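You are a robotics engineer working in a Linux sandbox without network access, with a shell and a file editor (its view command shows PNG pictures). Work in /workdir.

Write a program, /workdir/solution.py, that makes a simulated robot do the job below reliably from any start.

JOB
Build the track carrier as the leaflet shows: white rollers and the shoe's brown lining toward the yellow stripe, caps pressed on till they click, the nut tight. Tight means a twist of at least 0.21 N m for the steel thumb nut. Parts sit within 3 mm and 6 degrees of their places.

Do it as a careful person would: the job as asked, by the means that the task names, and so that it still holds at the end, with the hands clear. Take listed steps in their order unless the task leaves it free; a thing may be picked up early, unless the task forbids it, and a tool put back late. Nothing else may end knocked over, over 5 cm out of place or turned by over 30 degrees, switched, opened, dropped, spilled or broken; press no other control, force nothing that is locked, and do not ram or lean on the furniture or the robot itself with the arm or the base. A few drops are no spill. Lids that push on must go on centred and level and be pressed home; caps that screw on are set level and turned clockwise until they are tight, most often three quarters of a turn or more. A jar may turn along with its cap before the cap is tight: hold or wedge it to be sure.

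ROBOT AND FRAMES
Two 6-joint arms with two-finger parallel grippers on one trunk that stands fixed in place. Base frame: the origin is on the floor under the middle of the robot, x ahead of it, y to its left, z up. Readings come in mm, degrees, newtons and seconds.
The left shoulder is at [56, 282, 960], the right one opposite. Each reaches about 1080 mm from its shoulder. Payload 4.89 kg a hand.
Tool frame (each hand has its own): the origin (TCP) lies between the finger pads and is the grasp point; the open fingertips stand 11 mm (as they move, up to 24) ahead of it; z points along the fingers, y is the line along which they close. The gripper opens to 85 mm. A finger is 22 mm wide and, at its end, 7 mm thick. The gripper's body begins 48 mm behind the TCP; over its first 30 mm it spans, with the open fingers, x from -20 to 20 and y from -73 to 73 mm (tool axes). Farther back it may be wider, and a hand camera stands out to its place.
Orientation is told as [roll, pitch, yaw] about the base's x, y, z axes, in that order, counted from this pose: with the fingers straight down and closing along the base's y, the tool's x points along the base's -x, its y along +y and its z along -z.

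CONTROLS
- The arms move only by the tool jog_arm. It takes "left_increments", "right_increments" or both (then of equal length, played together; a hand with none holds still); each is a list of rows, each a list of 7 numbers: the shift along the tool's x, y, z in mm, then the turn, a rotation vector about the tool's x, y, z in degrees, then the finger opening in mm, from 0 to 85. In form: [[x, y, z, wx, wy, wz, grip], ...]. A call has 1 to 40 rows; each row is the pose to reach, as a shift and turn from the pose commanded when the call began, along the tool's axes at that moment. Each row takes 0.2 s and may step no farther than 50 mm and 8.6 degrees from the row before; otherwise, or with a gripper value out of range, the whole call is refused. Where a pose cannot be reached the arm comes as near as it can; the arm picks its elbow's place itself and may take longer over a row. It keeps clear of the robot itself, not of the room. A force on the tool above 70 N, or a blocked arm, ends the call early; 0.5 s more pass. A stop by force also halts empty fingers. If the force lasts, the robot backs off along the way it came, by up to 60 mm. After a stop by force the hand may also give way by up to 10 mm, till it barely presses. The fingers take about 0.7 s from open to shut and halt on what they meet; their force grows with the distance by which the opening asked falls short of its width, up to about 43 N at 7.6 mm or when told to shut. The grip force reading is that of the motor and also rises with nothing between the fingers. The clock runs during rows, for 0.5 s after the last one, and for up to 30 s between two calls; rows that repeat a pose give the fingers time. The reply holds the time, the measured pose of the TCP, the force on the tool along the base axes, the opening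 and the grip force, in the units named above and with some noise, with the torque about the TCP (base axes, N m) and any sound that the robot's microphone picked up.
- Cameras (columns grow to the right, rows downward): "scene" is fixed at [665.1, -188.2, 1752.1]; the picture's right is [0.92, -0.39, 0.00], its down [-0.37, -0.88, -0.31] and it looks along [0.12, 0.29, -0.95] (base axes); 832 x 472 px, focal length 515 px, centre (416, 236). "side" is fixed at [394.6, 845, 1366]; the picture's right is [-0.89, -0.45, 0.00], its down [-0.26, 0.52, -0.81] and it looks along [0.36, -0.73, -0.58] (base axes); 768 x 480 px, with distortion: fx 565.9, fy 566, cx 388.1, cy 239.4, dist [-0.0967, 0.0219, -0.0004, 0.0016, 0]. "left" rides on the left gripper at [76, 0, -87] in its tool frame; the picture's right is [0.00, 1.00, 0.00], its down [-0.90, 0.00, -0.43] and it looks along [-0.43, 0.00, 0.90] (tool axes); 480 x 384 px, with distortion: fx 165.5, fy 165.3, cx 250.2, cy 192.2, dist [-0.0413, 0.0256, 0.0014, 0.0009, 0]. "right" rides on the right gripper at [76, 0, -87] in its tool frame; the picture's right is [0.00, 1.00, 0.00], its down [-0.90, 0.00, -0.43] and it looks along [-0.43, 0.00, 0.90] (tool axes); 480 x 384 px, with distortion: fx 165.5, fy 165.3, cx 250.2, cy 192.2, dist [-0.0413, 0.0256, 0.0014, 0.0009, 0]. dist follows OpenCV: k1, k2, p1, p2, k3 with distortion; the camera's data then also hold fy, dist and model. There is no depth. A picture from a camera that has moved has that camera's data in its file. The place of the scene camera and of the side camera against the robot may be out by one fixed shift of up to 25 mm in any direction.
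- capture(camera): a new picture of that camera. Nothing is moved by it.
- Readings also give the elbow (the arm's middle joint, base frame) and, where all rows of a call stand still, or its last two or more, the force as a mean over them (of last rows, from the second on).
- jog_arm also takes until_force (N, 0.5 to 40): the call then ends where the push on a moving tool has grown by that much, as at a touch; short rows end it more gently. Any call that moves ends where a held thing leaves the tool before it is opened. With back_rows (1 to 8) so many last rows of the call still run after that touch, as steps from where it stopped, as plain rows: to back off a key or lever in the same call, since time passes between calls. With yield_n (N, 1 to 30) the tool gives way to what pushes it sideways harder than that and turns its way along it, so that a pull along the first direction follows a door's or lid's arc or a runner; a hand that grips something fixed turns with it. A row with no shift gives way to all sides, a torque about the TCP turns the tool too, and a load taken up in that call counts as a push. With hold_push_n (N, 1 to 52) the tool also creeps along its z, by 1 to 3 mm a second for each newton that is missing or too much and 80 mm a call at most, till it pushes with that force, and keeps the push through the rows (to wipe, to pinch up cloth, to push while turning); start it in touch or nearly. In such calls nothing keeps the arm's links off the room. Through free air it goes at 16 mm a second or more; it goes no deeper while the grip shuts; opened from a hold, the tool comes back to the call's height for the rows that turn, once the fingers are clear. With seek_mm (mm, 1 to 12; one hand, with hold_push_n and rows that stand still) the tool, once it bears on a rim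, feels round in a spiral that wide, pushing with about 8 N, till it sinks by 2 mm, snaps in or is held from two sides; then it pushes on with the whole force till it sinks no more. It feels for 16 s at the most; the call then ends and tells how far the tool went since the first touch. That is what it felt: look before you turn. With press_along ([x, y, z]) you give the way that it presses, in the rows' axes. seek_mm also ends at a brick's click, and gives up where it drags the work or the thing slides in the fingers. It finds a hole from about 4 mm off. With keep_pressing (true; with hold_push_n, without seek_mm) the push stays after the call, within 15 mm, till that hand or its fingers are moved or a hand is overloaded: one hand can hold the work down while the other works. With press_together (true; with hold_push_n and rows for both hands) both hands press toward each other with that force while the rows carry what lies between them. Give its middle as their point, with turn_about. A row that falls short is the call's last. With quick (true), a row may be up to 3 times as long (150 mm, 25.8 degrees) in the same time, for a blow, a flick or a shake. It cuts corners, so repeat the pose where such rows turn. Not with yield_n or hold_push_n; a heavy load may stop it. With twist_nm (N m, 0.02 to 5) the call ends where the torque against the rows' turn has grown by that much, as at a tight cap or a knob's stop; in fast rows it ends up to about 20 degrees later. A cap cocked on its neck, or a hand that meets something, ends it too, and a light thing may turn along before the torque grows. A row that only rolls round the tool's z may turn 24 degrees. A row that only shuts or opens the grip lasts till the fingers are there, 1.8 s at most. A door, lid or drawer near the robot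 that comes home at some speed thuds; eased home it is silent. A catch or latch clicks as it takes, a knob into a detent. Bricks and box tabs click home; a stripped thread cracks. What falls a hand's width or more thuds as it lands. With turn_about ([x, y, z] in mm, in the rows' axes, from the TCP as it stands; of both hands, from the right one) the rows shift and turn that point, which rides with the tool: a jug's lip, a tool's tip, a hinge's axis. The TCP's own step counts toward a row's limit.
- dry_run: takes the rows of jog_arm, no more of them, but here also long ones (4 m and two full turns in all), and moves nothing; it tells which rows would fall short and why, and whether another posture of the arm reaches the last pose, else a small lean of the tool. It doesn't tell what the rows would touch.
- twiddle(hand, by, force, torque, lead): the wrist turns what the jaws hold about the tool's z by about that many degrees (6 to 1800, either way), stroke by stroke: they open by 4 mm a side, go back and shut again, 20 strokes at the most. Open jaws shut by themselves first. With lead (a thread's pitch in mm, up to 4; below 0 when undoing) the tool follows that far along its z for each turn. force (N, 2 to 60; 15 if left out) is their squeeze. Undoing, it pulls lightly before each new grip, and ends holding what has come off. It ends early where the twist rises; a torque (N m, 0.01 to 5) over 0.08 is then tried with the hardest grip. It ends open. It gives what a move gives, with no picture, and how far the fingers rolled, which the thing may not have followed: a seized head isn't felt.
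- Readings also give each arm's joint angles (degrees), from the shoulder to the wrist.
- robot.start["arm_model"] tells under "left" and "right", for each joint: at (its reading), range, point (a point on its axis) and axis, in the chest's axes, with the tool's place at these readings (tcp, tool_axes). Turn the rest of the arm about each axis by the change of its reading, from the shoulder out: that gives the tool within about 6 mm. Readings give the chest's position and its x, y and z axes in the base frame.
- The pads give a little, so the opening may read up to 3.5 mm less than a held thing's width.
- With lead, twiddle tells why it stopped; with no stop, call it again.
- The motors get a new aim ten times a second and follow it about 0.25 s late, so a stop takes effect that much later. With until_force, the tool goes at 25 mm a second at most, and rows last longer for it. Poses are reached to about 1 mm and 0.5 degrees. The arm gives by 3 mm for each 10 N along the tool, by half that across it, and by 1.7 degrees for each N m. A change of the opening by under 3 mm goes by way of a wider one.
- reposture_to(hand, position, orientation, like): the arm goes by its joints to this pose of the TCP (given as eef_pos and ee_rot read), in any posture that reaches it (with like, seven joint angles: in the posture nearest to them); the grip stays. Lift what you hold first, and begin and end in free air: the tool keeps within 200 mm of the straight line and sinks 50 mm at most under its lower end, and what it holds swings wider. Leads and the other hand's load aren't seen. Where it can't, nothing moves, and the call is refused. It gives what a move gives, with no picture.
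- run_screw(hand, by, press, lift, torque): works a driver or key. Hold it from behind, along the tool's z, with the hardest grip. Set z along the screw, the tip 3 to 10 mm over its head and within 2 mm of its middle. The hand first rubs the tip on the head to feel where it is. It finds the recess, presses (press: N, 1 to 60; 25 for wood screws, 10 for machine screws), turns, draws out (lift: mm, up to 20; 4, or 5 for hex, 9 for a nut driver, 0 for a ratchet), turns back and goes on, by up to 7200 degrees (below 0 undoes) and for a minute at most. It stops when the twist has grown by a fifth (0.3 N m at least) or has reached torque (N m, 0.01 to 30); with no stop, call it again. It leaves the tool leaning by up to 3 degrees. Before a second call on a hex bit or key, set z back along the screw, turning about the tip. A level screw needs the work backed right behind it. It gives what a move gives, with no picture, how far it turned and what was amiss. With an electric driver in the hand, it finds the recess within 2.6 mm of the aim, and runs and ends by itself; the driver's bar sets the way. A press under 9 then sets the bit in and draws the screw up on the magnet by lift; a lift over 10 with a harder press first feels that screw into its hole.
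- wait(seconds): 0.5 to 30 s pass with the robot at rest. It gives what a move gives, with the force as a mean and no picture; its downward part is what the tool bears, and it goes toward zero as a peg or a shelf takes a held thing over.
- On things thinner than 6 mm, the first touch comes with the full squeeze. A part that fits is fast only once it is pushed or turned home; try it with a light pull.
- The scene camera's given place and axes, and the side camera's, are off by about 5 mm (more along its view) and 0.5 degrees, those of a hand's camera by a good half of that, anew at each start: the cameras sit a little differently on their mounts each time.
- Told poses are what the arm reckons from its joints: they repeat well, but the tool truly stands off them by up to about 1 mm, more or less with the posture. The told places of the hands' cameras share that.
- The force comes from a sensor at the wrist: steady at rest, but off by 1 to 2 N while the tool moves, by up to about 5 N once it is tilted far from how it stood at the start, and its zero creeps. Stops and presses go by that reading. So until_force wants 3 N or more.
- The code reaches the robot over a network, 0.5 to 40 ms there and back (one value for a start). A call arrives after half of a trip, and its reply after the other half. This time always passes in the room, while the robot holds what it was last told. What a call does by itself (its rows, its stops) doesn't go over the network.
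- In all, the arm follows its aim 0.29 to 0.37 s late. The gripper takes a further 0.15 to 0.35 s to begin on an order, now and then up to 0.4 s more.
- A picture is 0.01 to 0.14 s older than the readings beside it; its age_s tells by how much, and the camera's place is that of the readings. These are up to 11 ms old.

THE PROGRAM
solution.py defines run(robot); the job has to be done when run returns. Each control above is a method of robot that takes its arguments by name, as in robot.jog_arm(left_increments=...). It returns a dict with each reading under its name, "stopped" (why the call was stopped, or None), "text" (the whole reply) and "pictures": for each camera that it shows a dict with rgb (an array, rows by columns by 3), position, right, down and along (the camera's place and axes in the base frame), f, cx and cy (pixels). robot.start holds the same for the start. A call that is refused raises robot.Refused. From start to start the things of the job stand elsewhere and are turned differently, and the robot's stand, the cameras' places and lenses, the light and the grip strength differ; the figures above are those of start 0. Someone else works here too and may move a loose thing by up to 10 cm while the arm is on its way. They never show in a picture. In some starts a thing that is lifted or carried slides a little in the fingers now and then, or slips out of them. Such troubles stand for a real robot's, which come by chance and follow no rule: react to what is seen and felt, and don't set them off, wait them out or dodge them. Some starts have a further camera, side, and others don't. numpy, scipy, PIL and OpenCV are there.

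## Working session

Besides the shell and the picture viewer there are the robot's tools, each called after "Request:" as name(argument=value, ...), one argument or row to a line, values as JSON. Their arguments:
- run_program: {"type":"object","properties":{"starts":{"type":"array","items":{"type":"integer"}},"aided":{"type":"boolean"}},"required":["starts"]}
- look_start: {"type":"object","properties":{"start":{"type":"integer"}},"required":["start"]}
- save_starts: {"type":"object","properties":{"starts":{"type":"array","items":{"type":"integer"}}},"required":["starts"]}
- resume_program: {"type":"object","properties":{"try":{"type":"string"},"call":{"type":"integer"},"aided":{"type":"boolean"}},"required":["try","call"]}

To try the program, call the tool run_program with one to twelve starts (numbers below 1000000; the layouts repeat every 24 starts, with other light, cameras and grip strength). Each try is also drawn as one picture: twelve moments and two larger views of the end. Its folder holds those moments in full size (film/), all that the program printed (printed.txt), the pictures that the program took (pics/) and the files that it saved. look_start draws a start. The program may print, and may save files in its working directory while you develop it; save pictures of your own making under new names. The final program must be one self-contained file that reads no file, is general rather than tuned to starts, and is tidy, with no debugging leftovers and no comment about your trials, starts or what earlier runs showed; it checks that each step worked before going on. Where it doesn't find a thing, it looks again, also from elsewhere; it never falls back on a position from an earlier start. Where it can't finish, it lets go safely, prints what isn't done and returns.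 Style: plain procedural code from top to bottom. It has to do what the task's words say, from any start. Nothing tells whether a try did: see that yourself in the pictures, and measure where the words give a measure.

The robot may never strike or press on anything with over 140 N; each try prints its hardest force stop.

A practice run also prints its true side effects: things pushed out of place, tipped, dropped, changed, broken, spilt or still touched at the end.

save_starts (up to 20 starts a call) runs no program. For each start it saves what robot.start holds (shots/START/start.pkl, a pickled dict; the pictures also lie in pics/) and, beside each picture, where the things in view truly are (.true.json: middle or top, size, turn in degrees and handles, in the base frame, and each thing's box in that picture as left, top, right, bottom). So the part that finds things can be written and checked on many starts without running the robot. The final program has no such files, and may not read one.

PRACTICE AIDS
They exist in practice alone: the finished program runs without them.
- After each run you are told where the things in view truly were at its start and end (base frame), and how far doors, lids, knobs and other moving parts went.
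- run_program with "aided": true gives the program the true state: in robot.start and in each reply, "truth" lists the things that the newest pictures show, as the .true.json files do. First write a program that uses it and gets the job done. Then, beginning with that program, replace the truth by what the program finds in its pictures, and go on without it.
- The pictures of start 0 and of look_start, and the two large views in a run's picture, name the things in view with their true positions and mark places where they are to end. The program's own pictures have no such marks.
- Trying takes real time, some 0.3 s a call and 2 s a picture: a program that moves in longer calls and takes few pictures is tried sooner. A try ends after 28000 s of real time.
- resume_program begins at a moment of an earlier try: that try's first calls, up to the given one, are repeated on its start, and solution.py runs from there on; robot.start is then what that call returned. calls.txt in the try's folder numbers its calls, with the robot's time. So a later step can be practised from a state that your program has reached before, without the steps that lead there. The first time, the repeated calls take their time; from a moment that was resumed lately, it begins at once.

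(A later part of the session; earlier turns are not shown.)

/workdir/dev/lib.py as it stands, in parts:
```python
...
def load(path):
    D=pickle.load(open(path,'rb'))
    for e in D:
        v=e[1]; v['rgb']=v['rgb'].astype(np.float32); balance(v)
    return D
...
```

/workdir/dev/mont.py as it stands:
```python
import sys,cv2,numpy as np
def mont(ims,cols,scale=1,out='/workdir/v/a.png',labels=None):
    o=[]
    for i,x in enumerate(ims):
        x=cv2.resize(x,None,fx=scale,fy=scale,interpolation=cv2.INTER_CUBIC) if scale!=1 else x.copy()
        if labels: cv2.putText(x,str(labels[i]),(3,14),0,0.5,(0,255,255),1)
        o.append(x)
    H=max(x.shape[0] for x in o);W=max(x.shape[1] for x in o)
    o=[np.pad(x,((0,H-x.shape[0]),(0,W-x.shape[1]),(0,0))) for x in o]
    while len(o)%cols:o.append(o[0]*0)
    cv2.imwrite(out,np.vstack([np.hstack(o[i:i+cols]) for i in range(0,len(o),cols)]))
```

View /workdir/v/a.png

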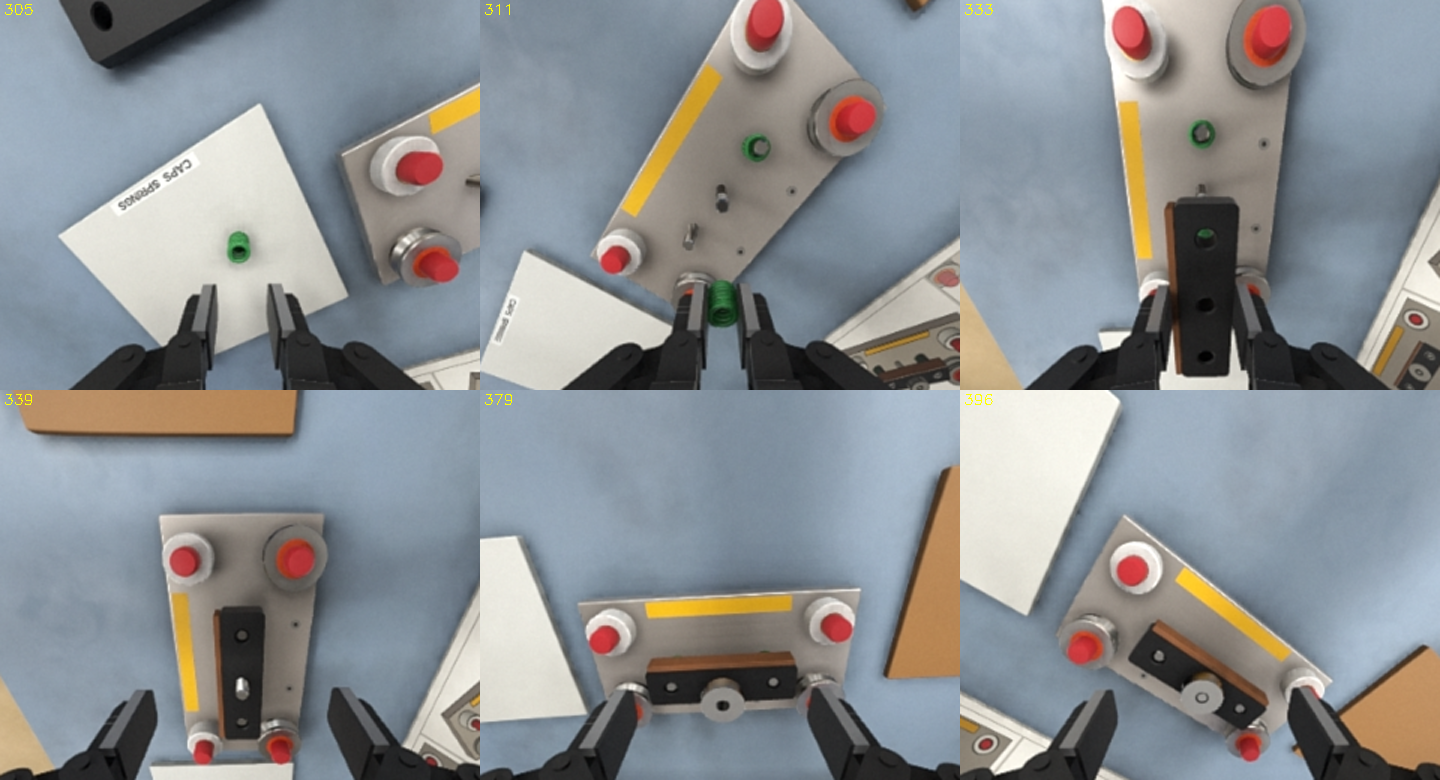

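```bash
cd /workdir/dev; cat ../runs/029_start1208/pics/$(ls ../runs/029_start1208/pics | grep json | tail -1); echo; cat > ev.py <<'E'
# events of a run without a log: surveys after the first, from the pictures' camera heights
import sys,glob,json,numpy as np,os
def pics(d):
    o=[]
    for f in sorted(glob.glob(d+'/pics/*_left.json')+glob.glob(d+'/pics/*_right.json'),key=lambda f:int(os.path.basename(f).split('_')[0])):
        j=json.load(open(f)); o.append((int(os.path.basename(f).split('_')[0]),'r' if 'right' in f[-12:] else 'l',np.array(j['position']),f[:-5]+'.png'))
    return o
def surveys(P):
    s=[];i=0
    while i+12<=len(P):
        w=P[i:i+12]
        if ''.join(p[1] for p in w)=='rrrrrrllllll' and all(p[2][2]>960 for p in w) and P[i][0]>0: s.append(i); i+=12
        else: i+=1
    return s
if __name__=='__main__':
    for d in sorted(glob.glob(f'../runs/{sys.argv[1]}_*')):
        P=pics(d); s=surveys(P); calls=open(d+'/calls.txt').read().split('\n')
        k=[i for i,c in enumerate(calls) if 'twiddle' in c]
        print(d[8:],len(P),'surveys at',[P[i][0] for i in s],'twiddles',len(k),'after',' '.join(c.split()[-1][0] for c in calls[k[-1]+1:] if c) if k else '')
E
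python3 ev.py 029; python3 ev.py 028
```

```text
{"position": [829.2, 123.1, 935.5], "right": [-0.4427, 0.8967, 0.0008], "down": [0.8082, 0.3986, 0.4333], "along": [0.3882, 0.1925, -0.9012], "f": 165.5, "cx": 250.2, "cy": 192.2, "fy": 165.3, "dist": [-0.0413, 0.0256, 0.0014, 0.0009, 0], "model": "radial", "age_s": 0.036}
029_start1008 99 surveys at [17] twiddles 3 after j j j j j c j j
029_start1033 139 surveys at [17, 382] twiddles 3 after j j j j j c j j
029_start1058 103 surveys at [17] twiddles 3 after j j j j j c j j
029_start1083 108 surveys at [17] twiddles 3 after j j j j j j j c j j
029_start1108 105 surveys at [17] twiddles 4 after j j j j j j j c j j
029_start1133 102 surveys at [17] twiddles 3 after j j j j j c j j
029_start1158 108 surveys at [17] twiddles 3 after j j j j j c j j
029_start1183 121 surveys at [17, 252] twiddles 3 after j j j j j c j j
029_start1208 173 surveys at [17, 83, 130, 241, 511] twiddles 3 after j j j j j c j j
029_start1233 118 surveys at [17, 113] twiddles 3 after j j j j j c j j
029_start1258 108 surveys at [17] twiddles 3 after j j j j j c j j
029_start1283 102 surveys at [17] twiddles 3 after j j j j j c j j
028_start324 106 surveys at [17] twiddles 3 after j j j j j c j j
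028_start325 99 surveys at [17] twiddles 3 after j j j j j c j j
028_start326 121 surveys at [17, 158] twiddles 3 after j j j j j c j j
028_start327 108 surveys at [17] twiddles 3 after j j j j j c j j
028_start328 103 surveys at [17] twiddles 3 after j j j j j c j j
028_start329 121 surveys at [17, 352] twiddles 3 after j j j j j c j j
028_start330 106 surveys at [17] twiddles 3 after j j j j j c j j
028_start331 111 surveys at [17] twiddles 3 after j j j j j c j j
028_start332 158 surveys at [17, 320, 386, 445] twiddles 3 after j j j j j c j j
028_start333 96 surveys at [17] twiddles 3 after j j j j j c j j
028_start334 106 surveys at [17] twiddles 3 after j j j j j c j j
028_start335 108 surveys at [17] twiddles 3 after j j j j j c j j
```

```bash
cd /workdir/dev; cat > ev2.py <<'E'
import sys,glob,cv2
from ev import *
from mont import mont
ims=[];lab=[]
only=sys.argv[2].split(',') if len(sys.argv)>2 else None
for d in sorted(glob.glob(f'../runs/{sys.argv[1]}_*')):
    if only and d.split('start')[-1] not in only: continue
    P=pics(d)
    for i in surveys(P)[1:]:
        for p in P[i-6:i]:
            ims.append(cv2.resize(cv2.imread(p[3])[0:290,70:430],(250,200),interpolation=cv2.INTER_AREA)); lab.append(f"{d.split('start')[-1]} {p[0]}{p[1]}")
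mont(ims,6,1,labels=lab)
E
python3 ev2.py 029
```

```text
(no output)
```

View /workdir/v/a.png

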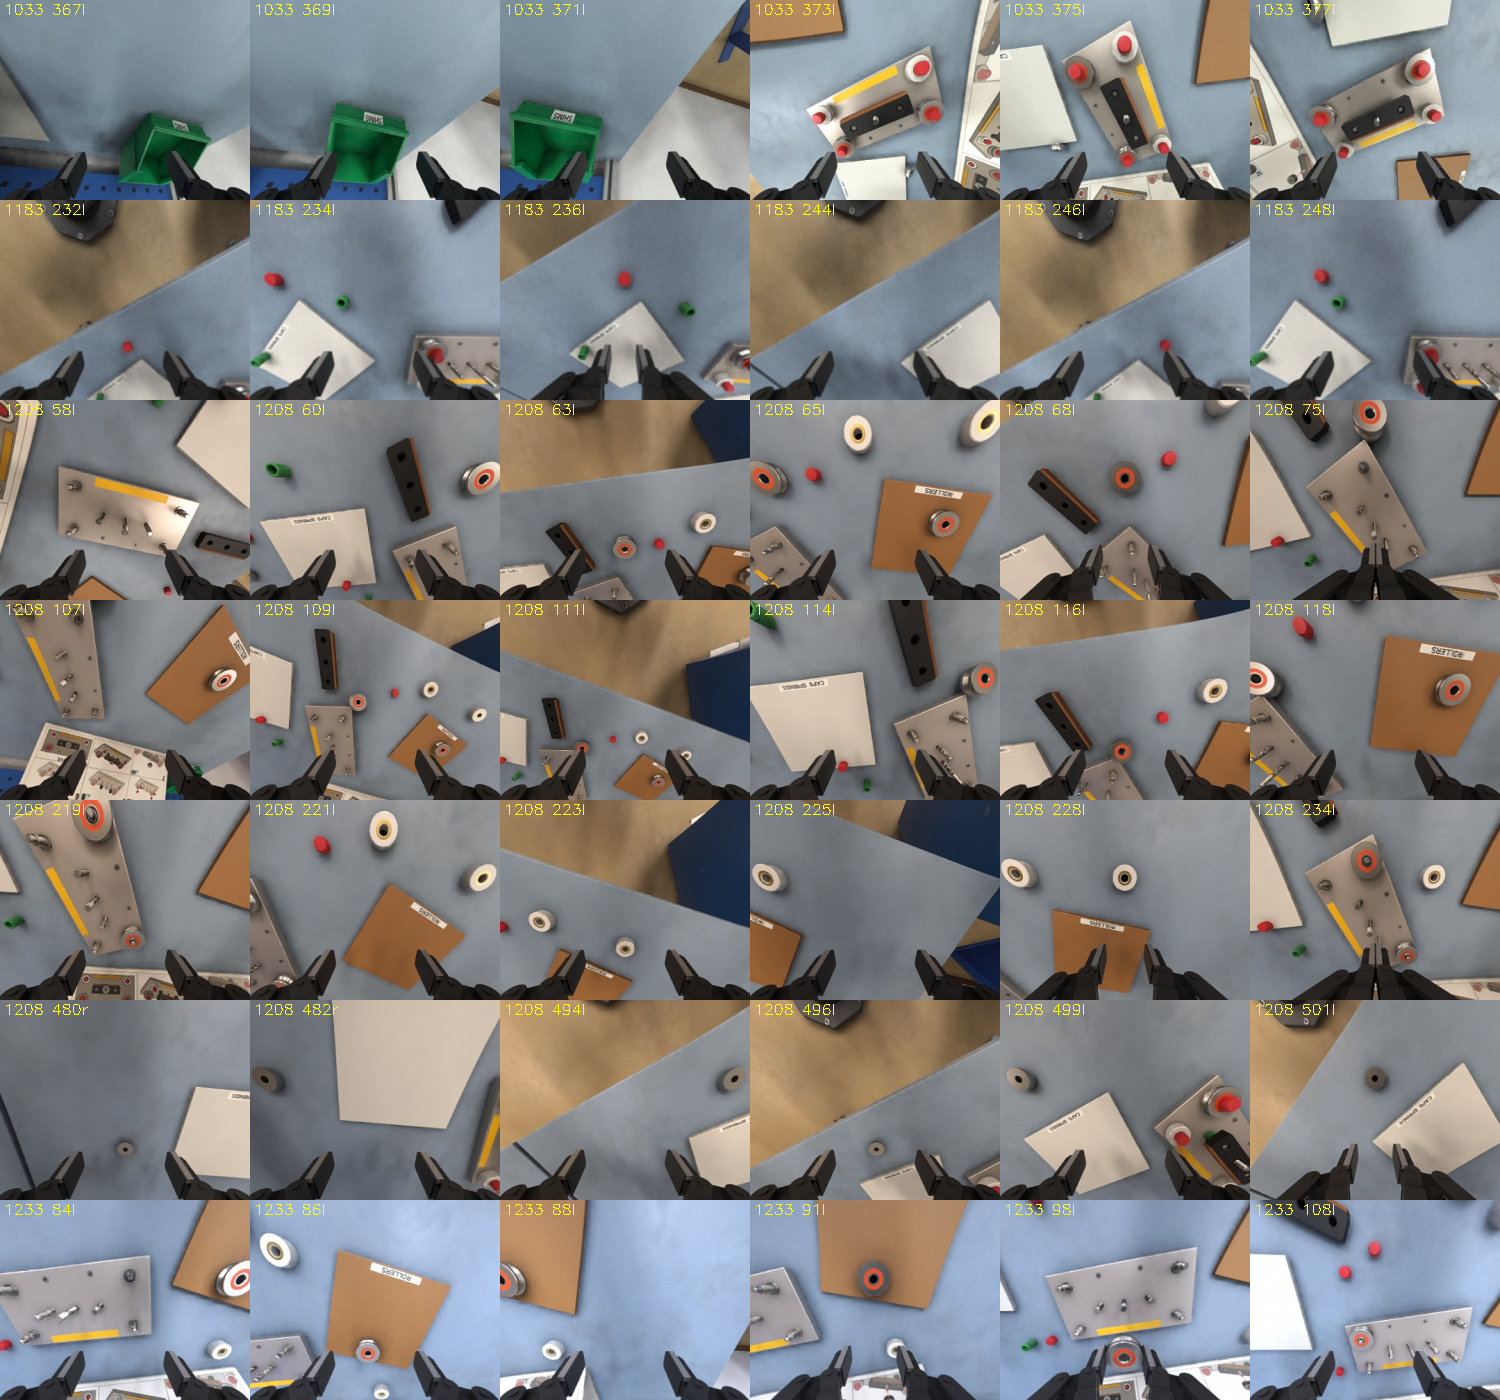

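Request:
run_program(
  starts=[48012,52813,57614,62415,67216,72017,76818,81619,86420,91221,96022,100823],
  aided=false,
)

```text
start 48012: the program ran to its end; ended at 825 s after 434 calls; force stops 0; side effects: none; picture: runs/030_start48012/film.png
truly, at the start (base frame, mm): carrier deck middle [832.0, 122.0, 773.0], turned 92.0 degrees; grooved steel roller middle [695.0, 135.0, 748.0], turned 75.0 degrees; grooved steel roller middle [913.0, 483.0, 748.0], turned -44.0 degrees; white roller middle [598.0, 129.0, 748.0], turned -17.0 degrees; white roller middle [690.0, 468.0, 748.0], turned 25.0 degrees; green spring middle [628.0, 207.0, 752.0], turned -123.0 degrees; green spring middle [816.0, -266.0, 760.0], turned 46.0 degrees; belt shoe middle [694.0, 40.0, 747.0], turned 97.0 degrees; red axle cap middle [623.0, -114.0, 747.0], turned 31.0 degrees; red axle cap middle [821.0, -45.0, 747.0], turned 176.0 degrees; red axle cap middle [871.0, -139.0, 747.0], turned -75.0 degrees; red axle cap middle [830.0, -116.0, 755.0], turned -1.0 degrees; steel thumb nut middle [689.0, -137.0, 755.0], turned -102.0 degrees; kit board middle [756.0, -178.0, 744.0], turned -97.0 degrees; kit board middle [775.0, 340.0, 744.0], turned -90.0 degrees
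truly, at the end (base frame, mm): carrier deck middle [832.0, 123.0, 773.0], turned 92.0 degrees; grooved steel roller middle [801.0, 42.0, 765.0], turned 130.0 degrees; grooved steel roller middle [795.0, 201.0, 765.0], turned -70.0 degrees; white roller middle [869.0, 44.0, 765.0], turned 2.0 degrees; white roller middle [863.0, 204.0, 765.0], turned 14.0 degrees; green spring middle [831.0, 158.0, 766.0], turned -160.0 degrees; green spring middle [833.0, 87.0, 766.0], turned 46.0 degrees; belt shoe middle [834.0, 123.0, 785.0], turned 92.0 degrees; red axle cap middle [863.0, 204.0, 781.0], turned 61.0 degrees; red axle cap middle [869.0, 44.0, 781.0], turned -155.0 degrees; red axle cap middle [795.0, 201.0, 781.0], turned -43.0 degrees; red axle cap middle [801.0, 41.0, 781.0], turned 6.0 degrees; steel thumb nut middle [832.0, 123.0, 799.0], turned -118.0 degrees; kit board middle [775.0, 340.0, 744.0], turned -90.0 degrees; blue sensor carton middle [695.0, -790.0, 749.0], turned -6.0 degrees; yellow bracket carton middle [800.0, -790.0, 749.0], turned 7.0 degrees

start 52813: the program ran to its end; ended at 696 s after 341 calls; force stops 0; side effects: none; picture: runs/030_start52813/film.png
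truly, at the start (base frame, mm): carrier deck middle [744.0, 49.0, 773.0], turned 91.0 degrees; grooved steel roller middle [703.0, 227.0, 748.0], turned -156.0 degrees; grooved steel roller middle [612.0, 356.0, 748.0], turned 113.0 degrees; white roller middle [910.0, 168.0, 748.0], turned 113.0 degrees; white roller middle [865.0, 399.0, 756.0], turned 119.0 degrees; green spring middle [864.0, 109.0, 752.0], turned -77.0 degrees; green spring middle [851.0, -150.0, 760.0], turned 40.0 degrees; belt shoe middle [625.0, 170.0, 747.0], turned -98.0 degrees; red axle cap middle [628.0, -183.0, 747.0], turned 122.0 degrees; red axle cap middle [900.0, -214.0, 747.0], turned 108.0 degrees; red axle cap middle [602.0, -62.0, 747.0], turned 177.0 degrees; red axle cap middle [813.0, -188.0, 755.0], turned 25.0 degrees; steel thumb nut middle [786.0, -107.0, 755.0], turned -76.0 degrees; kit board middle [775.0, -160.0, 744.0], turned -90.0 degrees; kit board middle [818.0, 351.0, 744.0], turned -89.0 degrees
truly, at the end (base frame, mm): carrier deck middle [745.0, 49.0, 773.0], turned 91.0 degrees; grooved steel roller middle [709.0, 128.0, 765.0], turned -152.0 degrees; grooved steel roller middle [713.0, -32.0, 765.0], turned 129.0 degrees; white roller middle [781.0, -31.0, 765.0], turned 110.0 degrees; white roller middle [777.0, 129.0, 765.0], turned 100.0 degrees; green spring middle [744.0, 84.0, 766.0], turned -116.0 degrees; green spring middle [746.0, 12.0, 766.0], turned -1.0 degrees; belt shoe middle [747.0, 49.0, 785.0], turned 91.0 degrees; red axle cap middle [777.0, 129.0, 781.0], turned 159.0 degrees; red axle cap middle [781.0, -31.0, 781.0], turned 155.0 degrees; red axle cap middle [709.0, 128.0, 781.0], turned -166.0 degrees; red axle cap middle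 [713.0, -32.0, 781.0], turned 30.0 degrees; steel thumb nut middle [745.0, 49.0, 799.0], turned -113.0 degrees; kit board middle [818.0, 351.0, 744.0], turned -89.0 degrees; blue sensor carton middle [695.0, -790.0, 749.0], turned -6.0 degrees; yellow bracket carton middle [800.0, -790.0, 749.0], turned 7.0 degrees

start 57614: the program ran to its end; ended at 676 s after 335 calls; force stops 0; side effects: none; picture: runs/030_start57614/film.png
truly, at the start (base frame, mm): carrier deck middle [772.0, 158.0, 773.0], turned -98.0 degrees; grooved steel roller middle [911.0, 427.0, 748.0], turned 87.0 degrees; grooved steel roller middle [630.0, 275.0, 748.0], turned -112.0 degrees; white roller middle [912.0, 331.0, 748.0], turned -134.0 degrees; white roller middle [735.0, 319.0, 748.0], turned 36.0 degrees; green spring middle [647.0, -147.0, 752.0], turned 42.0 degrees; green spring middle [660.0, -30.0, 752.0], turned 130.0 degrees; belt shoe middle [922.0, 144.0, 747.0], turned 101.0 degrees; red axle cap middle [606.0, -3.0, 747.0], turned 52.0 degrees; red axle cap middle [650.0, 155.0, 747.0], turned 134.0 degrees; red axle cap middle [900.0, 11.0, 747.0], turned -11.0 degrees; red axle cap middle [750.0, -202.0, 747.0], turned -113.0 degrees; steel thumb nut middle [828.0, -201.0, 747.0], turned 158.0 degrees; kit board middle [775.0, -60.0, 744.0], turned -90.0 degrees; kit board middle [775.0, 440.0, 744.0], turned -90.0 degrees
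truly, at the end (base frame, mm): carrier deck middle [772.0, 158.0, 773.0], turned -98.0 degrees; grooved steel roller middle [817.0, 233.0, 765.0], turned 73.0 degrees; grooved steel roller middle [794.0, 75.0, 765.0], turned -102.0 degrees; white roller middle [727.0, 84.0, 765.0], turned -129.0 degrees; white roller middle [750.0, 243.0, 765.0], turned 42.0 degrees; green spring middle [767.0, 123.0, 766.0], turned 16.0 degrees; green spring middle [777.0, 194.0, 766.0], turned -150.0 degrees; belt shoe middle [769.0, 158.0, 785.0], turned -98.0 degrees; red axle cap middle [794.0, 74.0, 781.0], turned 75.0 degrees; red axle cap middle [727.0, 84.0, 781.0], turned 116.0 degrees; red axle cap middle [817.0, 233.0, 781.0], turned 27.0 degrees; red axle cap middle [749.0, 242.0, 781.0], turned -46.0 degrees; steel thumb nut middle [772.0, 158.0, 799.0], turned 176.0 degrees; kit board middle [775.0, 440.0, 744.0], turned -90.0 degrees; blue sensor carton middle [695.0, -690.0, 749.0], turned -6.0 degrees; yellow bracket carton middle [800.0, -690.0, 749.0], turned 7.0 degrees

start 62415: the program ran to its end; ended at 818 s after 427 calls; force stops 0; side effects: none; picture: runs/030_start62415/film.png
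truly, at the start (base frame, mm): carrier deck middle [793.0, 134.0, 773.0], turned -90.0 degrees; grooved steel roller middle [704.0, 313.0, 754.0], turned -118.0 degrees; grooved steel roller middle [892.0, 173.0, 748.0], turned 170.0 degrees; white roller middle [633.0, 292.0, 748.0], turned -144.0 degrees; white roller middle [892.0, 249.0, 748.0], turned 50.0 degrees; green spring middle [684.0, 235.0, 752.0], turned -14.0 degrees; green spring middle [898.0, -157.0, 752.0], turned 143.0 degrees; belt shoe middle [689.0, 80.0, 747.0], turned -90.0 degrees; red axle cap middle [891.0, 63.0, 747.0], turned 19.0 degrees; red axle cap middle [851.0, -94.0, 755.0], turned -34.0 degrees; red axle cap middle [694.0, -253.0, 747.0], turned -175.0 degrees; red axle cap middle [667.0, -82.0, 747.0], turned -86.0 degrees; steel thumb nut middle [775.0, -30.0, 755.0], turned 135.0 degrees; kit board middle [786.0, 361.0, 744.0], turned -82.0 degrees; kit board middle [781.0, -94.0, 744.0], turned -100.0 degrees
truly, at the end (base frame, mm): carrier deck middle [793.0, 134.0, 773.0], turned -90.0 degrees; grooved steel roller middle [828.0, 54.0, 765.0], turned -152.0 degrees; grooved steel roller middle [827.0, 214.0, 765.0], turned -176.0 degrees; white roller middle [760.0, 53.0, 765.0], turned -139.0 degrees; white roller middle [759.0, 213.0, 765.0], turned 70.0 degrees; green spring middle [794.0, 98.0, 766.0], turned -59.0 degrees; green spring middle [793.0, 169.0, 766.0], turned 140.0 degrees; belt shoe middle [792.0, 133.0, 785.0], turned -90.0 degrees; red axle cap middle [759.0, 54.0, 781.0], turned 52.0 degrees; red axle cap middle [827.0, 214.0, 781.0], turned -14.0 degrees; red axle cap middle [827.0, 54.0, 781.0], turned -153.0 degrees; red axle cap middle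 [759.0, 214.0, 781.0], turned 114.0 degrees; steel thumb nut middle [793.0, 134.0, 799.0], turned 113.0 degrees; kit board middle [786.0, 361.0, 744.0], turned -82.0 degrees; blue sensor carton middle [695.0, -740.0, 749.0], turned -6.0 degrees; yellow bracket carton middle [800.0, -740.0, 749.0], turned 7.0 degrees

start 67216: the program ran to its end; ended at 705 s after 349 calls; force stops 0; side effects: none; picture: runs/030_start67216/film.png
truly, at the start (base frame, mm): carrier deck middle [847.0, 73.0, 773.0], turned 115.0 degrees; grooved steel roller middle [676.0, 182.0, 748.0], turned -94.0 degrees; grooved steel roller middle [659.0, 262.0, 748.0], turned -164.0 degrees; white roller middle [700.0, 98.0, 748.0], turned 175.0 degrees; white roller middle [823.0, 476.0, 748.0], turned -139.0 degrees; green spring middle [985.0, -144.0, 752.0], turned 26.0 degrees; green spring middle [840.0, -135.0, 760.0], turned -100.0 degrees; belt shoe middle [645.0, -26.0, 747.0], turned -175.0 degrees; red axle cap middle [619.0, 43.0, 747.0], turned 119.0 degrees; red axle cap middle [610.0, -122.0, 747.0], turned 161.0 degrees; red axle cap middle [940.0, -182.0, 747.0], turned -126.0 degrees; red axle cap middle [810.0, -86.0, 755.0], turned 87.0 degrees; steel thumb nut middle [657.0, -189.0, 747.0], turned -106.0 degrees; kit board middle [775.0, 340.0, 744.0], turned -90.0 degrees; kit board middle [775.0, -160.0, 744.0], turned -90.0 degrees
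truly, at the end (base frame, mm): carrier deck middle [847.0, 72.0, 773.0], turned 115.0 degrees; grooved steel roller middle [850.0, -15.0, 765.0], turned -93.0 degrees; grooved steel roller middle [783.0, 130.0, 765.0], turned -150.0 degrees; white roller middle [912.0, 14.0, 765.0], turned -151.0 degrees; white roller middle [844.0, 159.0, 765.0], turned -150.0 degrees; green spring middle [862.0, 40.0, 766.0], turned 37.0 degrees; green spring middle [832.0, 105.0, 766.0], turned -132.0 degrees; belt shoe middle [849.0, 73.0, 785.0], turned 115.0 degrees; red axle cap middle [844.0, 159.0, 781.0], turned 132.0 degrees; red axle cap middle [912.0, 14.0, 781.0], turned -180.0 degrees; red axle cap middle [782.0, 130.0, 781.0], turned -75.0 degrees; red axle cap middle [850.0, -15.0, 781.0], turned 92.0 degrees; steel thumb nut middle [847.0, 72.0, 799.0], turned -122.0 degrees; kit board middle [775.0, 340.0, 744.0], turned -90.0 degrees; blue sensor carton middle [695.0, -790.0, 749.0], turned -6.0 degrees; yellow bracket carton middle [800.0, -790.0, 749.0], turned 7.0 degrees

start 72017: the program ran to its end; ended at 723 s after 368 calls; force stops 0; side effects: none; picture: runs/030_start72017/film.png
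truly, at the start (base frame, mm): carrier deck middle [811.0, 163.0, 773.0], turned 94.0 degrees; grooved steel roller middle [670.0, 363.0, 756.0], turned 163.0 degrees; grooved steel roller middle [680.0, 263.0, 748.0], turned 124.0 degrees; white roller middle [878.0, 431.0, 748.0], turned 153.0 degrees; white roller middle [654.0, 185.0, 748.0], turned 88.0 degrees; green spring middle [666.0, -175.0, 752.0], turned 91.0 degrees; green spring middle [758.0, -184.0, 752.0], turned 32.0 degrees; belt shoe middle [628.0, 58.0, 747.0], turned -103.0 degrees; red axle cap middle [634.0, -39.0, 747.0], turned -56.0 degrees; red axle cap middle [744.0, -78.0, 755.0], turned -176.0 degrees; red axle cap middle [616.0, -96.0, 747.0], turned 143.0 degrees; red axle cap middle [818.0, -12.0, 755.0], turned -149.0 degrees; steel thumb nut middle [916.0, -115.0, 747.0], turned 23.0 degrees; kit board middle [716.0, 382.0, 744.0], turned -96.0 degrees; kit board middle [775.0, -60.0, 744.0], turned -90.0 degrees
truly, at the end (base frame, mm): carrier deck middle [811.0, 164.0, 773.0], turned 94.0 degrees; grooved steel roller middle [771.0, 241.0, 765.0], turned 152.0 degrees; grooved steel roller middle [783.0, 82.0, 765.0], turned 147.0 degrees; white roller middle [839.0, 246.0, 765.0], turned 163.0 degrees; white roller middle [851.0, 87.0, 765.0], turned 96.0 degrees; green spring middle [808.0, 199.0, 766.0], turned 89.0 degrees; green spring middle [814.0, 128.0, 766.0], turned 5.0 degrees; belt shoe middle [813.0, 164.0, 785.0], turned 94.0 degrees; red axle cap middle [851.0, 87.0, 781.0], turned -41.0 degrees; red axle cap middle [771.0, 241.0, 781.0], turned -151.0 degrees; red axle cap middle [839.0, 246.0, 781.0], turned 172.0 degrees; red axle cap middle [783.0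, 82.0, 781.0], turned -144.0 degrees; steel thumb nut middle [811.0, 164.0, 799.0], turned 93.0 degrees; kit board middle [716.0, 382.0, 744.0], turned -96.0 degrees; blue sensor carton middle [695.0, -690.0, 749.0], turned -6.0 degrees; yellow bracket carton middle [800.0, -690.0, 749.0], turned 7.0 degrees
truly, parts that move: brown mailer left inner wall turns from 90 (shut) to 0 (open) degrees: 0 at the start, 0 to 0 on the way, 0 at the end

start 76818: the program ran to its end; ended at 863 s after 454 calls; force stops 0; side effects: none; picture: runs/030_start76818/film.png
truly, at the start (base frame, mm): carrier deck middle [786.0, 131.0, 773.0], turned -92.0 degrees; grooved steel roller middle [633.0, 286.0, 748.0], turned 37.0 degrees; grooved steel roller middle [898.0, 221.0, 748.0], turned 112.0 degrees; white roller middle [900.0, 143.0, 748.0], turned -59.0 degrees; white roller middle [642.0, 419.0, 748.0], turned -90.0 degrees; green spring middle [875.0, -221.0, 760.0], turned -171.0 degrees; green spring middle [619.0, -1.0, 752.0], turned -169.0 degrees; belt shoe middle [626.0, 94.0, 747.0], turned -91.0 degrees; red axle cap middle [677.0, 96.0, 747.0], turned -84.0 degrees; red axle cap middle [928.0, 22.0, 747.0], turned -140.0 degrees; red axle cap middle [857.0, -127.0, 755.0], turned -151.0 degrees; red axle cap middle [771.0, -296.0, 747.0], turned -87.0 degrees; steel thumb nut middle [667.0, 194.0, 747.0], turned 68.0 degrees; kit board middle [843.0, -154.0, 744.0], turned -71.0 degrees; kit board middle [775.0, 390.0, 744.0], turned -90.0 degrees
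truly, at the end (base frame, mm): carrier deck middle [786.0, 131.0, 773.0], turned -92.0 degrees; grooved steel roller middle [823.0, 209.0, 765.0], turned 44.0 degrees; grooved steel roller middle [818.0, 50.0, 765.0], turned 111.0 degrees; white roller middle [755.0, 212.0, 765.0], turned -43.0 degrees; white roller middle [750.0, 52.0, 765.0], turned -108.0 degrees; green spring middle [788.0, 167.0, 766.0], turned 165.0 degrees; green spring middle [786.0, 95.0, 766.0], turned 167.0 degrees; belt shoe middle [785.0, 130.0, 785.0], turned -92.0 degrees; red axle cap middle [755.0, 212.0, 781.0], turned -73.0 degrees; red axle cap middle [818.0, 50.0, 781.0], turned -136.0 degrees; red axle cap middle [823.0, 209.0, 781.0], turned -132.0 degrees; red axle cap middle [750.0, 52.0, 781.0], turned -56.0 degrees; steel thumb nut middle [786.0, 131.0, 799.0], turned 54.0 degrees; kit board middle [775.0, 390.0, 744.0], turned -90.0 degrees; blue sensor carton middle [695.0, -740.0, 749.0], turned -6.0 degrees; yellow bracket carton middle [800.0, -740.0, 749.0], turned 7.0 degrees

start 81619: the program ran to its end; ended at 811 s after 408 calls; force stops 0; side effects: none; picture: runs/030_start81619/film.png
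truly, at the start (base frame, mm): carrier deck middle [888.0, 80.0, 773.0], turned 32.0 degrees; grooved steel roller middle [809.0, 338.0, 756.0], turned 180.0 degrees; grooved steel roller middle [939.0, 387.0, 748.0], turned -32.0 degrees; white roller middle [875.0, 433.0, 748.0], turned 173.0 degrees; white roller middle [910.0, 272.0, 748.0], turned -177.0 degrees; green spring middle [940.0, -215.0, 748.0], turned -92.0 degrees; green spring middle [887.0, -206.0, 760.0], turned 89.0 degrees; belt shoe middle [690.0, 170.0, 747.0], turned 27.0 degrees; red axle cap middle [996.0, -212.0, 747.0], turned 36.0 degrees; red axle cap middle [642.0, -88.0, 747.0], turned -1.0 degrees; red axle cap middle [724.0, -3.0, 747.0], turned -96.0 degrees; red axle cap middle [980.0, -80.0, 747.0], turned 148.0 degrees; steel thumb nut middle [792.0, -69.0, 755.0], turned -156.0 degrees; kit board middle [746.0, 324.0, 744.0], turned -91.0 degrees; kit board middle [835.0, -140.0, 744.0], turned -90.0 degrees
truly, at the end (base frame, mm): carrier deck middle [891.0, 80.0, 773.0], turned 32.0 degrees; grooved steel roller middle [941.0, 151.0, 765.0], turned 155.0 degrees; grooved steel roller middle [805.0, 67.0, 765.0], turned -56.0 degrees; white roller middle [840.0, 9.0, 765.0], turned 155.0 degrees; white roller middle [977.0, 94.0, 765.0], turned -164.0 degrees; green spring middle [860.0, 62.0, 766.0], turned 6.0 degrees; green spring middle [921.0, 99.0, 766.0], turned 120.0 degrees; belt shoe middle [892.0, 79.0, 785.0], turned 32.0 degrees; red axle cap middle [941.0, 151.0, 781.0], turned 96.0 degrees; red axle cap middle [977.0, 94.0, 781.0], turned 18.0 degrees; red axle cap middle [841.0, 9.0, 781.0], turned -93.0 degrees; red axle cap middle [805.0, 67.0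, 781.0], turned 172.0 degrees; steel thumb nut middle [891.0, 80.0, 799.0], turned -164.0 degrees; kit board middle [746.0, 324.0, 744.0], turned -91.0 degrees; blue sensor carton middle [745.0, -790.0, 749.0], turned -6.0 degrees; yellow bracket carton middle [850.0, -790.0, 749.0], turned 7.0 degrees

start 86420: the program ran to its end; ended at 649 s after 328 calls; force stops 0; side effects: none; picture: runs/030_start86420/film.png
truly, at the start (base frame, mm): carrier deck middle [875.0, 146.0, 773.0], turned -120.0 degrees; grooved steel roller middle [679.0, 348.0, 748.0], turned 45.0 degrees; grooved steel roller middle [638.0, 533.0, 748.0], turned 51.0 degrees; white roller middle [647.0, 281.0, 748.0], turned 25.0 degrees; white roller middle [855.0, 449.0, 756.0], turned 149.0 degrees; green spring middle [754.0, -152.0, 752.0], turned 18.0 degrees; green spring middle [853.0, -198.0, 760.0], turned 93.0 degrees; belt shoe middle [667.0, 168.0, 747.0], turned -126.0 degrees; red axle cap middle [576.0, 12.0, 747.0], turned -79.0 degrees; red axle cap middle [738.0, -214.0, 747.0], turned -65.0 degrees; red axle cap middle [618.0, -102.0, 747.0], turned 11.0 degrees; red axle cap middle [734.0, -22.0, 747.0], turned 85.0 degrees; steel thumb nut middle [646.0, 57.0, 747.0], turned 79.0 degrees
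truly, at the end (base frame, mm): carrier deck middle [876.0, 146.0, 773.0], turned -121.0 degrees; grooved steel roller middle [865.0, 60.0, 765.0], turned 35.0 degrees; grooved steel roller middle [946.0, 197.0, 765.0], turned 46.0 degrees; white roller middle [887.0, 232.0, 765.0], turned 33.0 degrees; white roller middle [806.0, 94.0, 765.0], turned 123.0 degrees; green spring middle [895.0, 176.0, 766.0], turned 77.0 degrees; green spring middle [858.0, 115.0, 766.0], turned 158.0 degrees; belt shoe middle [874.0, 147.0, 785.0], turned -121.0 degrees; red axle cap middle [864.0, 59.0, 781.0], turned -71.0 degrees; red axle cap middle [887.0, 232.0, 781.0], turned 2.0 degrees; red axle cap middle [946.0, 197.0, 781.0], turned 41.0 degrees; red axle cap middle [806.0, 94.0, 781.0], turned 94.0 degrees; steel thumb nut middle [876.0, 146.0, 799.0], turned 67.0 degrees; kit board middle [856.0, 377.0, 744.0], turned -86.0 degrees; blue sensor carton middle [695.0, -740.0, 749.0], turned -6.0 degrees; yellow bracket carton middle [800.0, -740.0, 749.0], turned 7.0 degrees

start 91221: the program ran to its end; ended at 680 s after 352 calls; force stops 0; side effects: none; picture: runs/030_start91221/film.png
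truly, at the start (base frame, mm): carrier deck middle [910.0, 218.0, 773.0], turned -67.0 degrees; grooved steel roller middle [623.0, 462.0, 748.0], turned 178.0 degrees; grooved steel roller middle [977.0, 410.0, 748.0], turned 150.0 degrees; white roller middle [737.0, 274.0, 748.0], turned 179.0 degrees; white roller middle [762.0, 519.0, 756.0], turned -169.0 degrees; green spring middle [603.0, -25.0, 752.0], turned 83.0 degrees; green spring middle [774.0, -183.0, 752.0], turned 72.0 degrees; belt shoe middle [682.0, 279.0, 747.0], turned -88.0 degrees; red axle cap middle [897.0, 37.0, 747.0], turned -27.0 degrees; red axle cap middle [599.0, 318.0, 747.0], turned -74.0 degrees; red axle cap middle [721.0, 132.0, 747.0], turned 28.0 degrees; red axle cap middle [641.0, 17.0, 747.0], turned 32.0 degrees; steel thumb nut middle [646.0, 74.0, 747.0], turned 33.0 degrees; kit board middle [752.0, 452.0, 744.0], turned -90.0 degrees; kit board middle [775.0, -60.0, 744.0], turned -90.0 degrees
truly, at the end (base frame, mm): carrier deck middle [910.0, 218.0, 773.0], turned -67.0 degrees; grooved steel roller middle [911.0, 305.0, 765.0], turned -174.0 degrees; grooved steel roller middle [973.0, 157.0, 765.0], turned 135.0 degrees; white roller middle [848.0, 278.0, 765.0], turned -157.0 degrees; white roller middle [910.0, 131.0, 765.0], turned 161.0 degrees; green spring middle [924.0, 185.0, 766.0], turned 80.0 degrees; green spring middle [897.0, 250.0, 766.0], turned 46.0 degrees; belt shoe middle [908.0, 217.0, 785.0], turned -67.0 degrees; red axle cap middle [848.0, 278.0, 781.0], turned 13.0 degrees; red axle cap middle [972.0, 157.0, 781.0], turned -81.0 degrees; red axle cap middle [911.0, 305.0, 781.0], turned 42.0 degrees; red axle cap middle [910.0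, 131.0, 781.0], turned 45.0 degrees; steel thumb nut middle [910.0, 218.0, 799.0], turned 28.0 degrees; kit board middle [752.0, 452.0, 744.0], turned -90.0 degrees; blue sensor carton middle [695.0, -690.0, 749.0], turned -6.0 degrees; yellow bracket carton middle [800.0, -690.0, 749.0], turned 7.0 degrees

start 96022: the program ran to its end; ended at 824 s after 426 calls; force stops 0; side effects: none; picture: runs/030_start96022/film.png
truly, at the start (base frame, mm): carrier deck middle [835.0, 156.0, 773.0], turned 91.0 degrees; grooved steel roller middle [611.0, 364.0, 756.0], turned 71.0 degrees; grooved steel roller middle [742.0, 570.0, 748.0], turned -180.0 degrees; white roller middle [873.0, 531.0, 748.0], turned -80.0 degrees; white roller middle [702.0, 236.0, 748.0], turned -52.0 degrees; green spring middle [662.0, -87.0, 752.0], turned 180.0 degrees; green spring middle [929.0, 43.0, 752.0], turned -143.0 degrees; belt shoe middle [672.0, 127.0, 747.0], turned -96.0 degrees; red axle cap middle [604.0, 16.0, 747.0], turned -38.0 degrees; red axle cap middle [838.0, -133.0, 755.0], turned -9.0 degrees; red axle cap middle [694.0, -187.0, 747.0], turned 170.0 degrees; red axle cap middle [889.0, -216.0, 747.0], turned -170.0 degrees; steel thumb nut middle [686.0, -15.0, 751.0], turned 99.0 degrees; kit board middle [688.0, 426.0, 744.0], turned -97.0 degrees; kit board middle [772.0, -71.0, 744.0], turned -91.0 degrees
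truly, at the end (base frame, mm): carrier deck middle [835.0, 157.0, 773.0], turned 91.0 degrees; grooved steel roller middle [799.0, 236.0, 765.0], turned 63.0 degrees; grooved steel roller middle [803.0, 76.0, 765.0], turned 153.0 degrees; white roller middle [871.0, 78.0, 765.0], turned -88.0 degrees; white roller middle [867.0, 237.0, 765.0], turned -51.0 degrees; green spring middle [836.0, 121.0, 766.0], turned 150.0 degrees; green spring middle [834.0, 193.0, 766.0], turned -75.0 degrees; belt shoe middle [837.0, 157.0, 785.0], turned 91.0 degrees; red axle cap middle [867.0, 237.0, 781.0], turned -17.0 degrees; red axle cap middle [803.0, 76.0, 781.0], turned 4.0 degrees; red axle cap middle [799.0, 236.0, 781.0], turned -159.0 degrees; red axle cap middle [871.0, 77.0, 781.0], turned -38.0 degrees; steel thumb nut middle [835.0, 157.0, 799.0], turned 68.0 degrees; kit board middle [688.0, 426.0, 744.0], turned -97.0 degrees; blue sensor carton middle [695.0, -690.0, 749.0], turned -6.0 degrees; yellow bracket carton middle [800.0, -690.0, 749.0], turned 7.0 degrees

start 100823: the program ran to its end; ended at 761 s after 381 calls; force stops 0; side effects: none; picture: runs/030_start100823/film.png
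truly, at the start (base frame, mm): carrier deck middle [834.0, 49.0, 773.0], turned -29.0 degrees; grooved steel roller middle [747.0, 292.0, 756.0], turned 153.0 degrees; grooved steel roller middle [854.0, 227.0, 756.0], turned 42.0 degrees; white roller middle [647.0, 229.0, 748.0], turned -169.0 degrees; white roller middle [738.0, 427.0, 748.0], turned -106.0 degrees; green spring middle [601.0, 169.0, 752.0], turned -122.0 degrees; green spring middle [882.0, -227.0, 752.0], turned 114.0 degrees; belt shoe middle [666.0, 32.0, 747.0], turned -73.0 degrees; red axle cap middle [757.0, -219.0, 755.0], turned -53.0 degrees; red axle cap middle [627.0, -113.0, 747.0], turned 89.0 degrees; red axle cap middle [1006.0, -41.0, 747.0], turned -106.0 degrees; red axle cap middle [866.0, -106.0, 747.0], turned -166.0 degrees; steel thumb nut middle [599.0, 1.0, 747.0], turned 145.0 degrees; kit board middle [805.0, 287.0, 744.0], turned -68.0 degrees; kit board middle [759.0, -154.0, 744.0], turned -91.0 degrees
truly, at the end (base frame, mm): carrier deck middle [834.0, 50.0, 773.0], turned -29.0 degrees; grooved steel roller middle [781.0, 118.0, 765.0], turned 140.0 degrees; grooved steel roller middle [920.0, 40.0, 765.0], turned 30.0 degrees; white roller middle [747.0, 59.0, 765.0], turned -158.0 degrees; white roller middle [887.0, -19.0, 765.0], turned -101.0 degrees; green spring middle [865.0, 32.0, 766.0], turned -128.0 degrees; green spring middle [803.0, 67.0, 766.0], turned 142.0 degrees; belt shoe middle [833.0, 47.0, 785.0], turned -29.0 degrees; red axle cap middle [781.0, 118.0, 781.0], turned -20.0 degrees; red axle cap middle [887.0, -19.0, 781.0], turned 102.0 degrees; red axle cap middle [747.0, 59.0, 781.0], turned -79.0 degrees; red axle cap middle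 [920.0, 40.0, 781.0], turned -45.0 degrees; steel thumb nut middle [834.0, 50.0, 799.0], turned 123.0 degrees; kit board middle [805.0, 287.0, 744.0], turned -68.0 degrees; blue sensor carton middle [695.0, -790.0, 749.0], turned -6.0 degrees; yellow bracket carton middle [800.0, -790.0, 749.0], turned 7.0 degrees
```

```bash
cd /workdir/dev; cmp ../solution.py final_candidate1.py && echo "solution.py unchanged"; for d in ../runs/029_* ../runs/030_*; do cmp -s $d/solution.py ../solution.py || echo differs $d; done; cat ../runs/030_*/printed.txt | wc -c; python3 ev.py 030; python3 ev2.py 030; python3 - <<'E'
import glob,cv2
from ev import *
from mont import mont
ims=[];lab=[]
for d in sorted(glob.glob('../runs/029_*'))+sorted(glob.glob('../runs/030_*')):
    p=pics(d)[-1]
    ims.append(cv2.imread(p[3])[40:290,110:390]); lab.append(d.split('start')[-1])
mont(ims,6,1,out='/workdir/v/b.png',labels=lab)
E
```

```text
solution.py unchanged
0
030_start100823 108 surveys at [17] twiddles 3 after j j j j j j j c j j
030_start48012 136 surveys at [17, 107, 155] twiddles 3 after j j j j j j j c j j
030_start52813 99 surveys at [17] twiddles 3 after j j j j j c j j
030_start57614 102 surveys at [17] twiddles 3 after j j j j j c j j
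030_start62415 127 surveys at [17, 144] twiddles 3 after j j j j j j j c j j
030_start67216 102 surveys at [17] twiddles 3 after j j j j j c j j
030_start72017 114 surveys at [17, 329] twiddles 3 after j j j j j j j c j j
030_start76818 141 surveys at [17, 356, 413] twiddles 3 after j j j j j c j j
030_start81619 111 surveys at [17] twiddles 3 after j j j j j c j j
030_start86420 100 surveys at [17] twiddles 3 after j j j j j c j j
030_start91221 112 surveys at [17, 268] twiddles 3 after j j j j j c j j
030_start96022 130 surveys at [17, 234] twiddles 3 after j j j j j j j c j j
```

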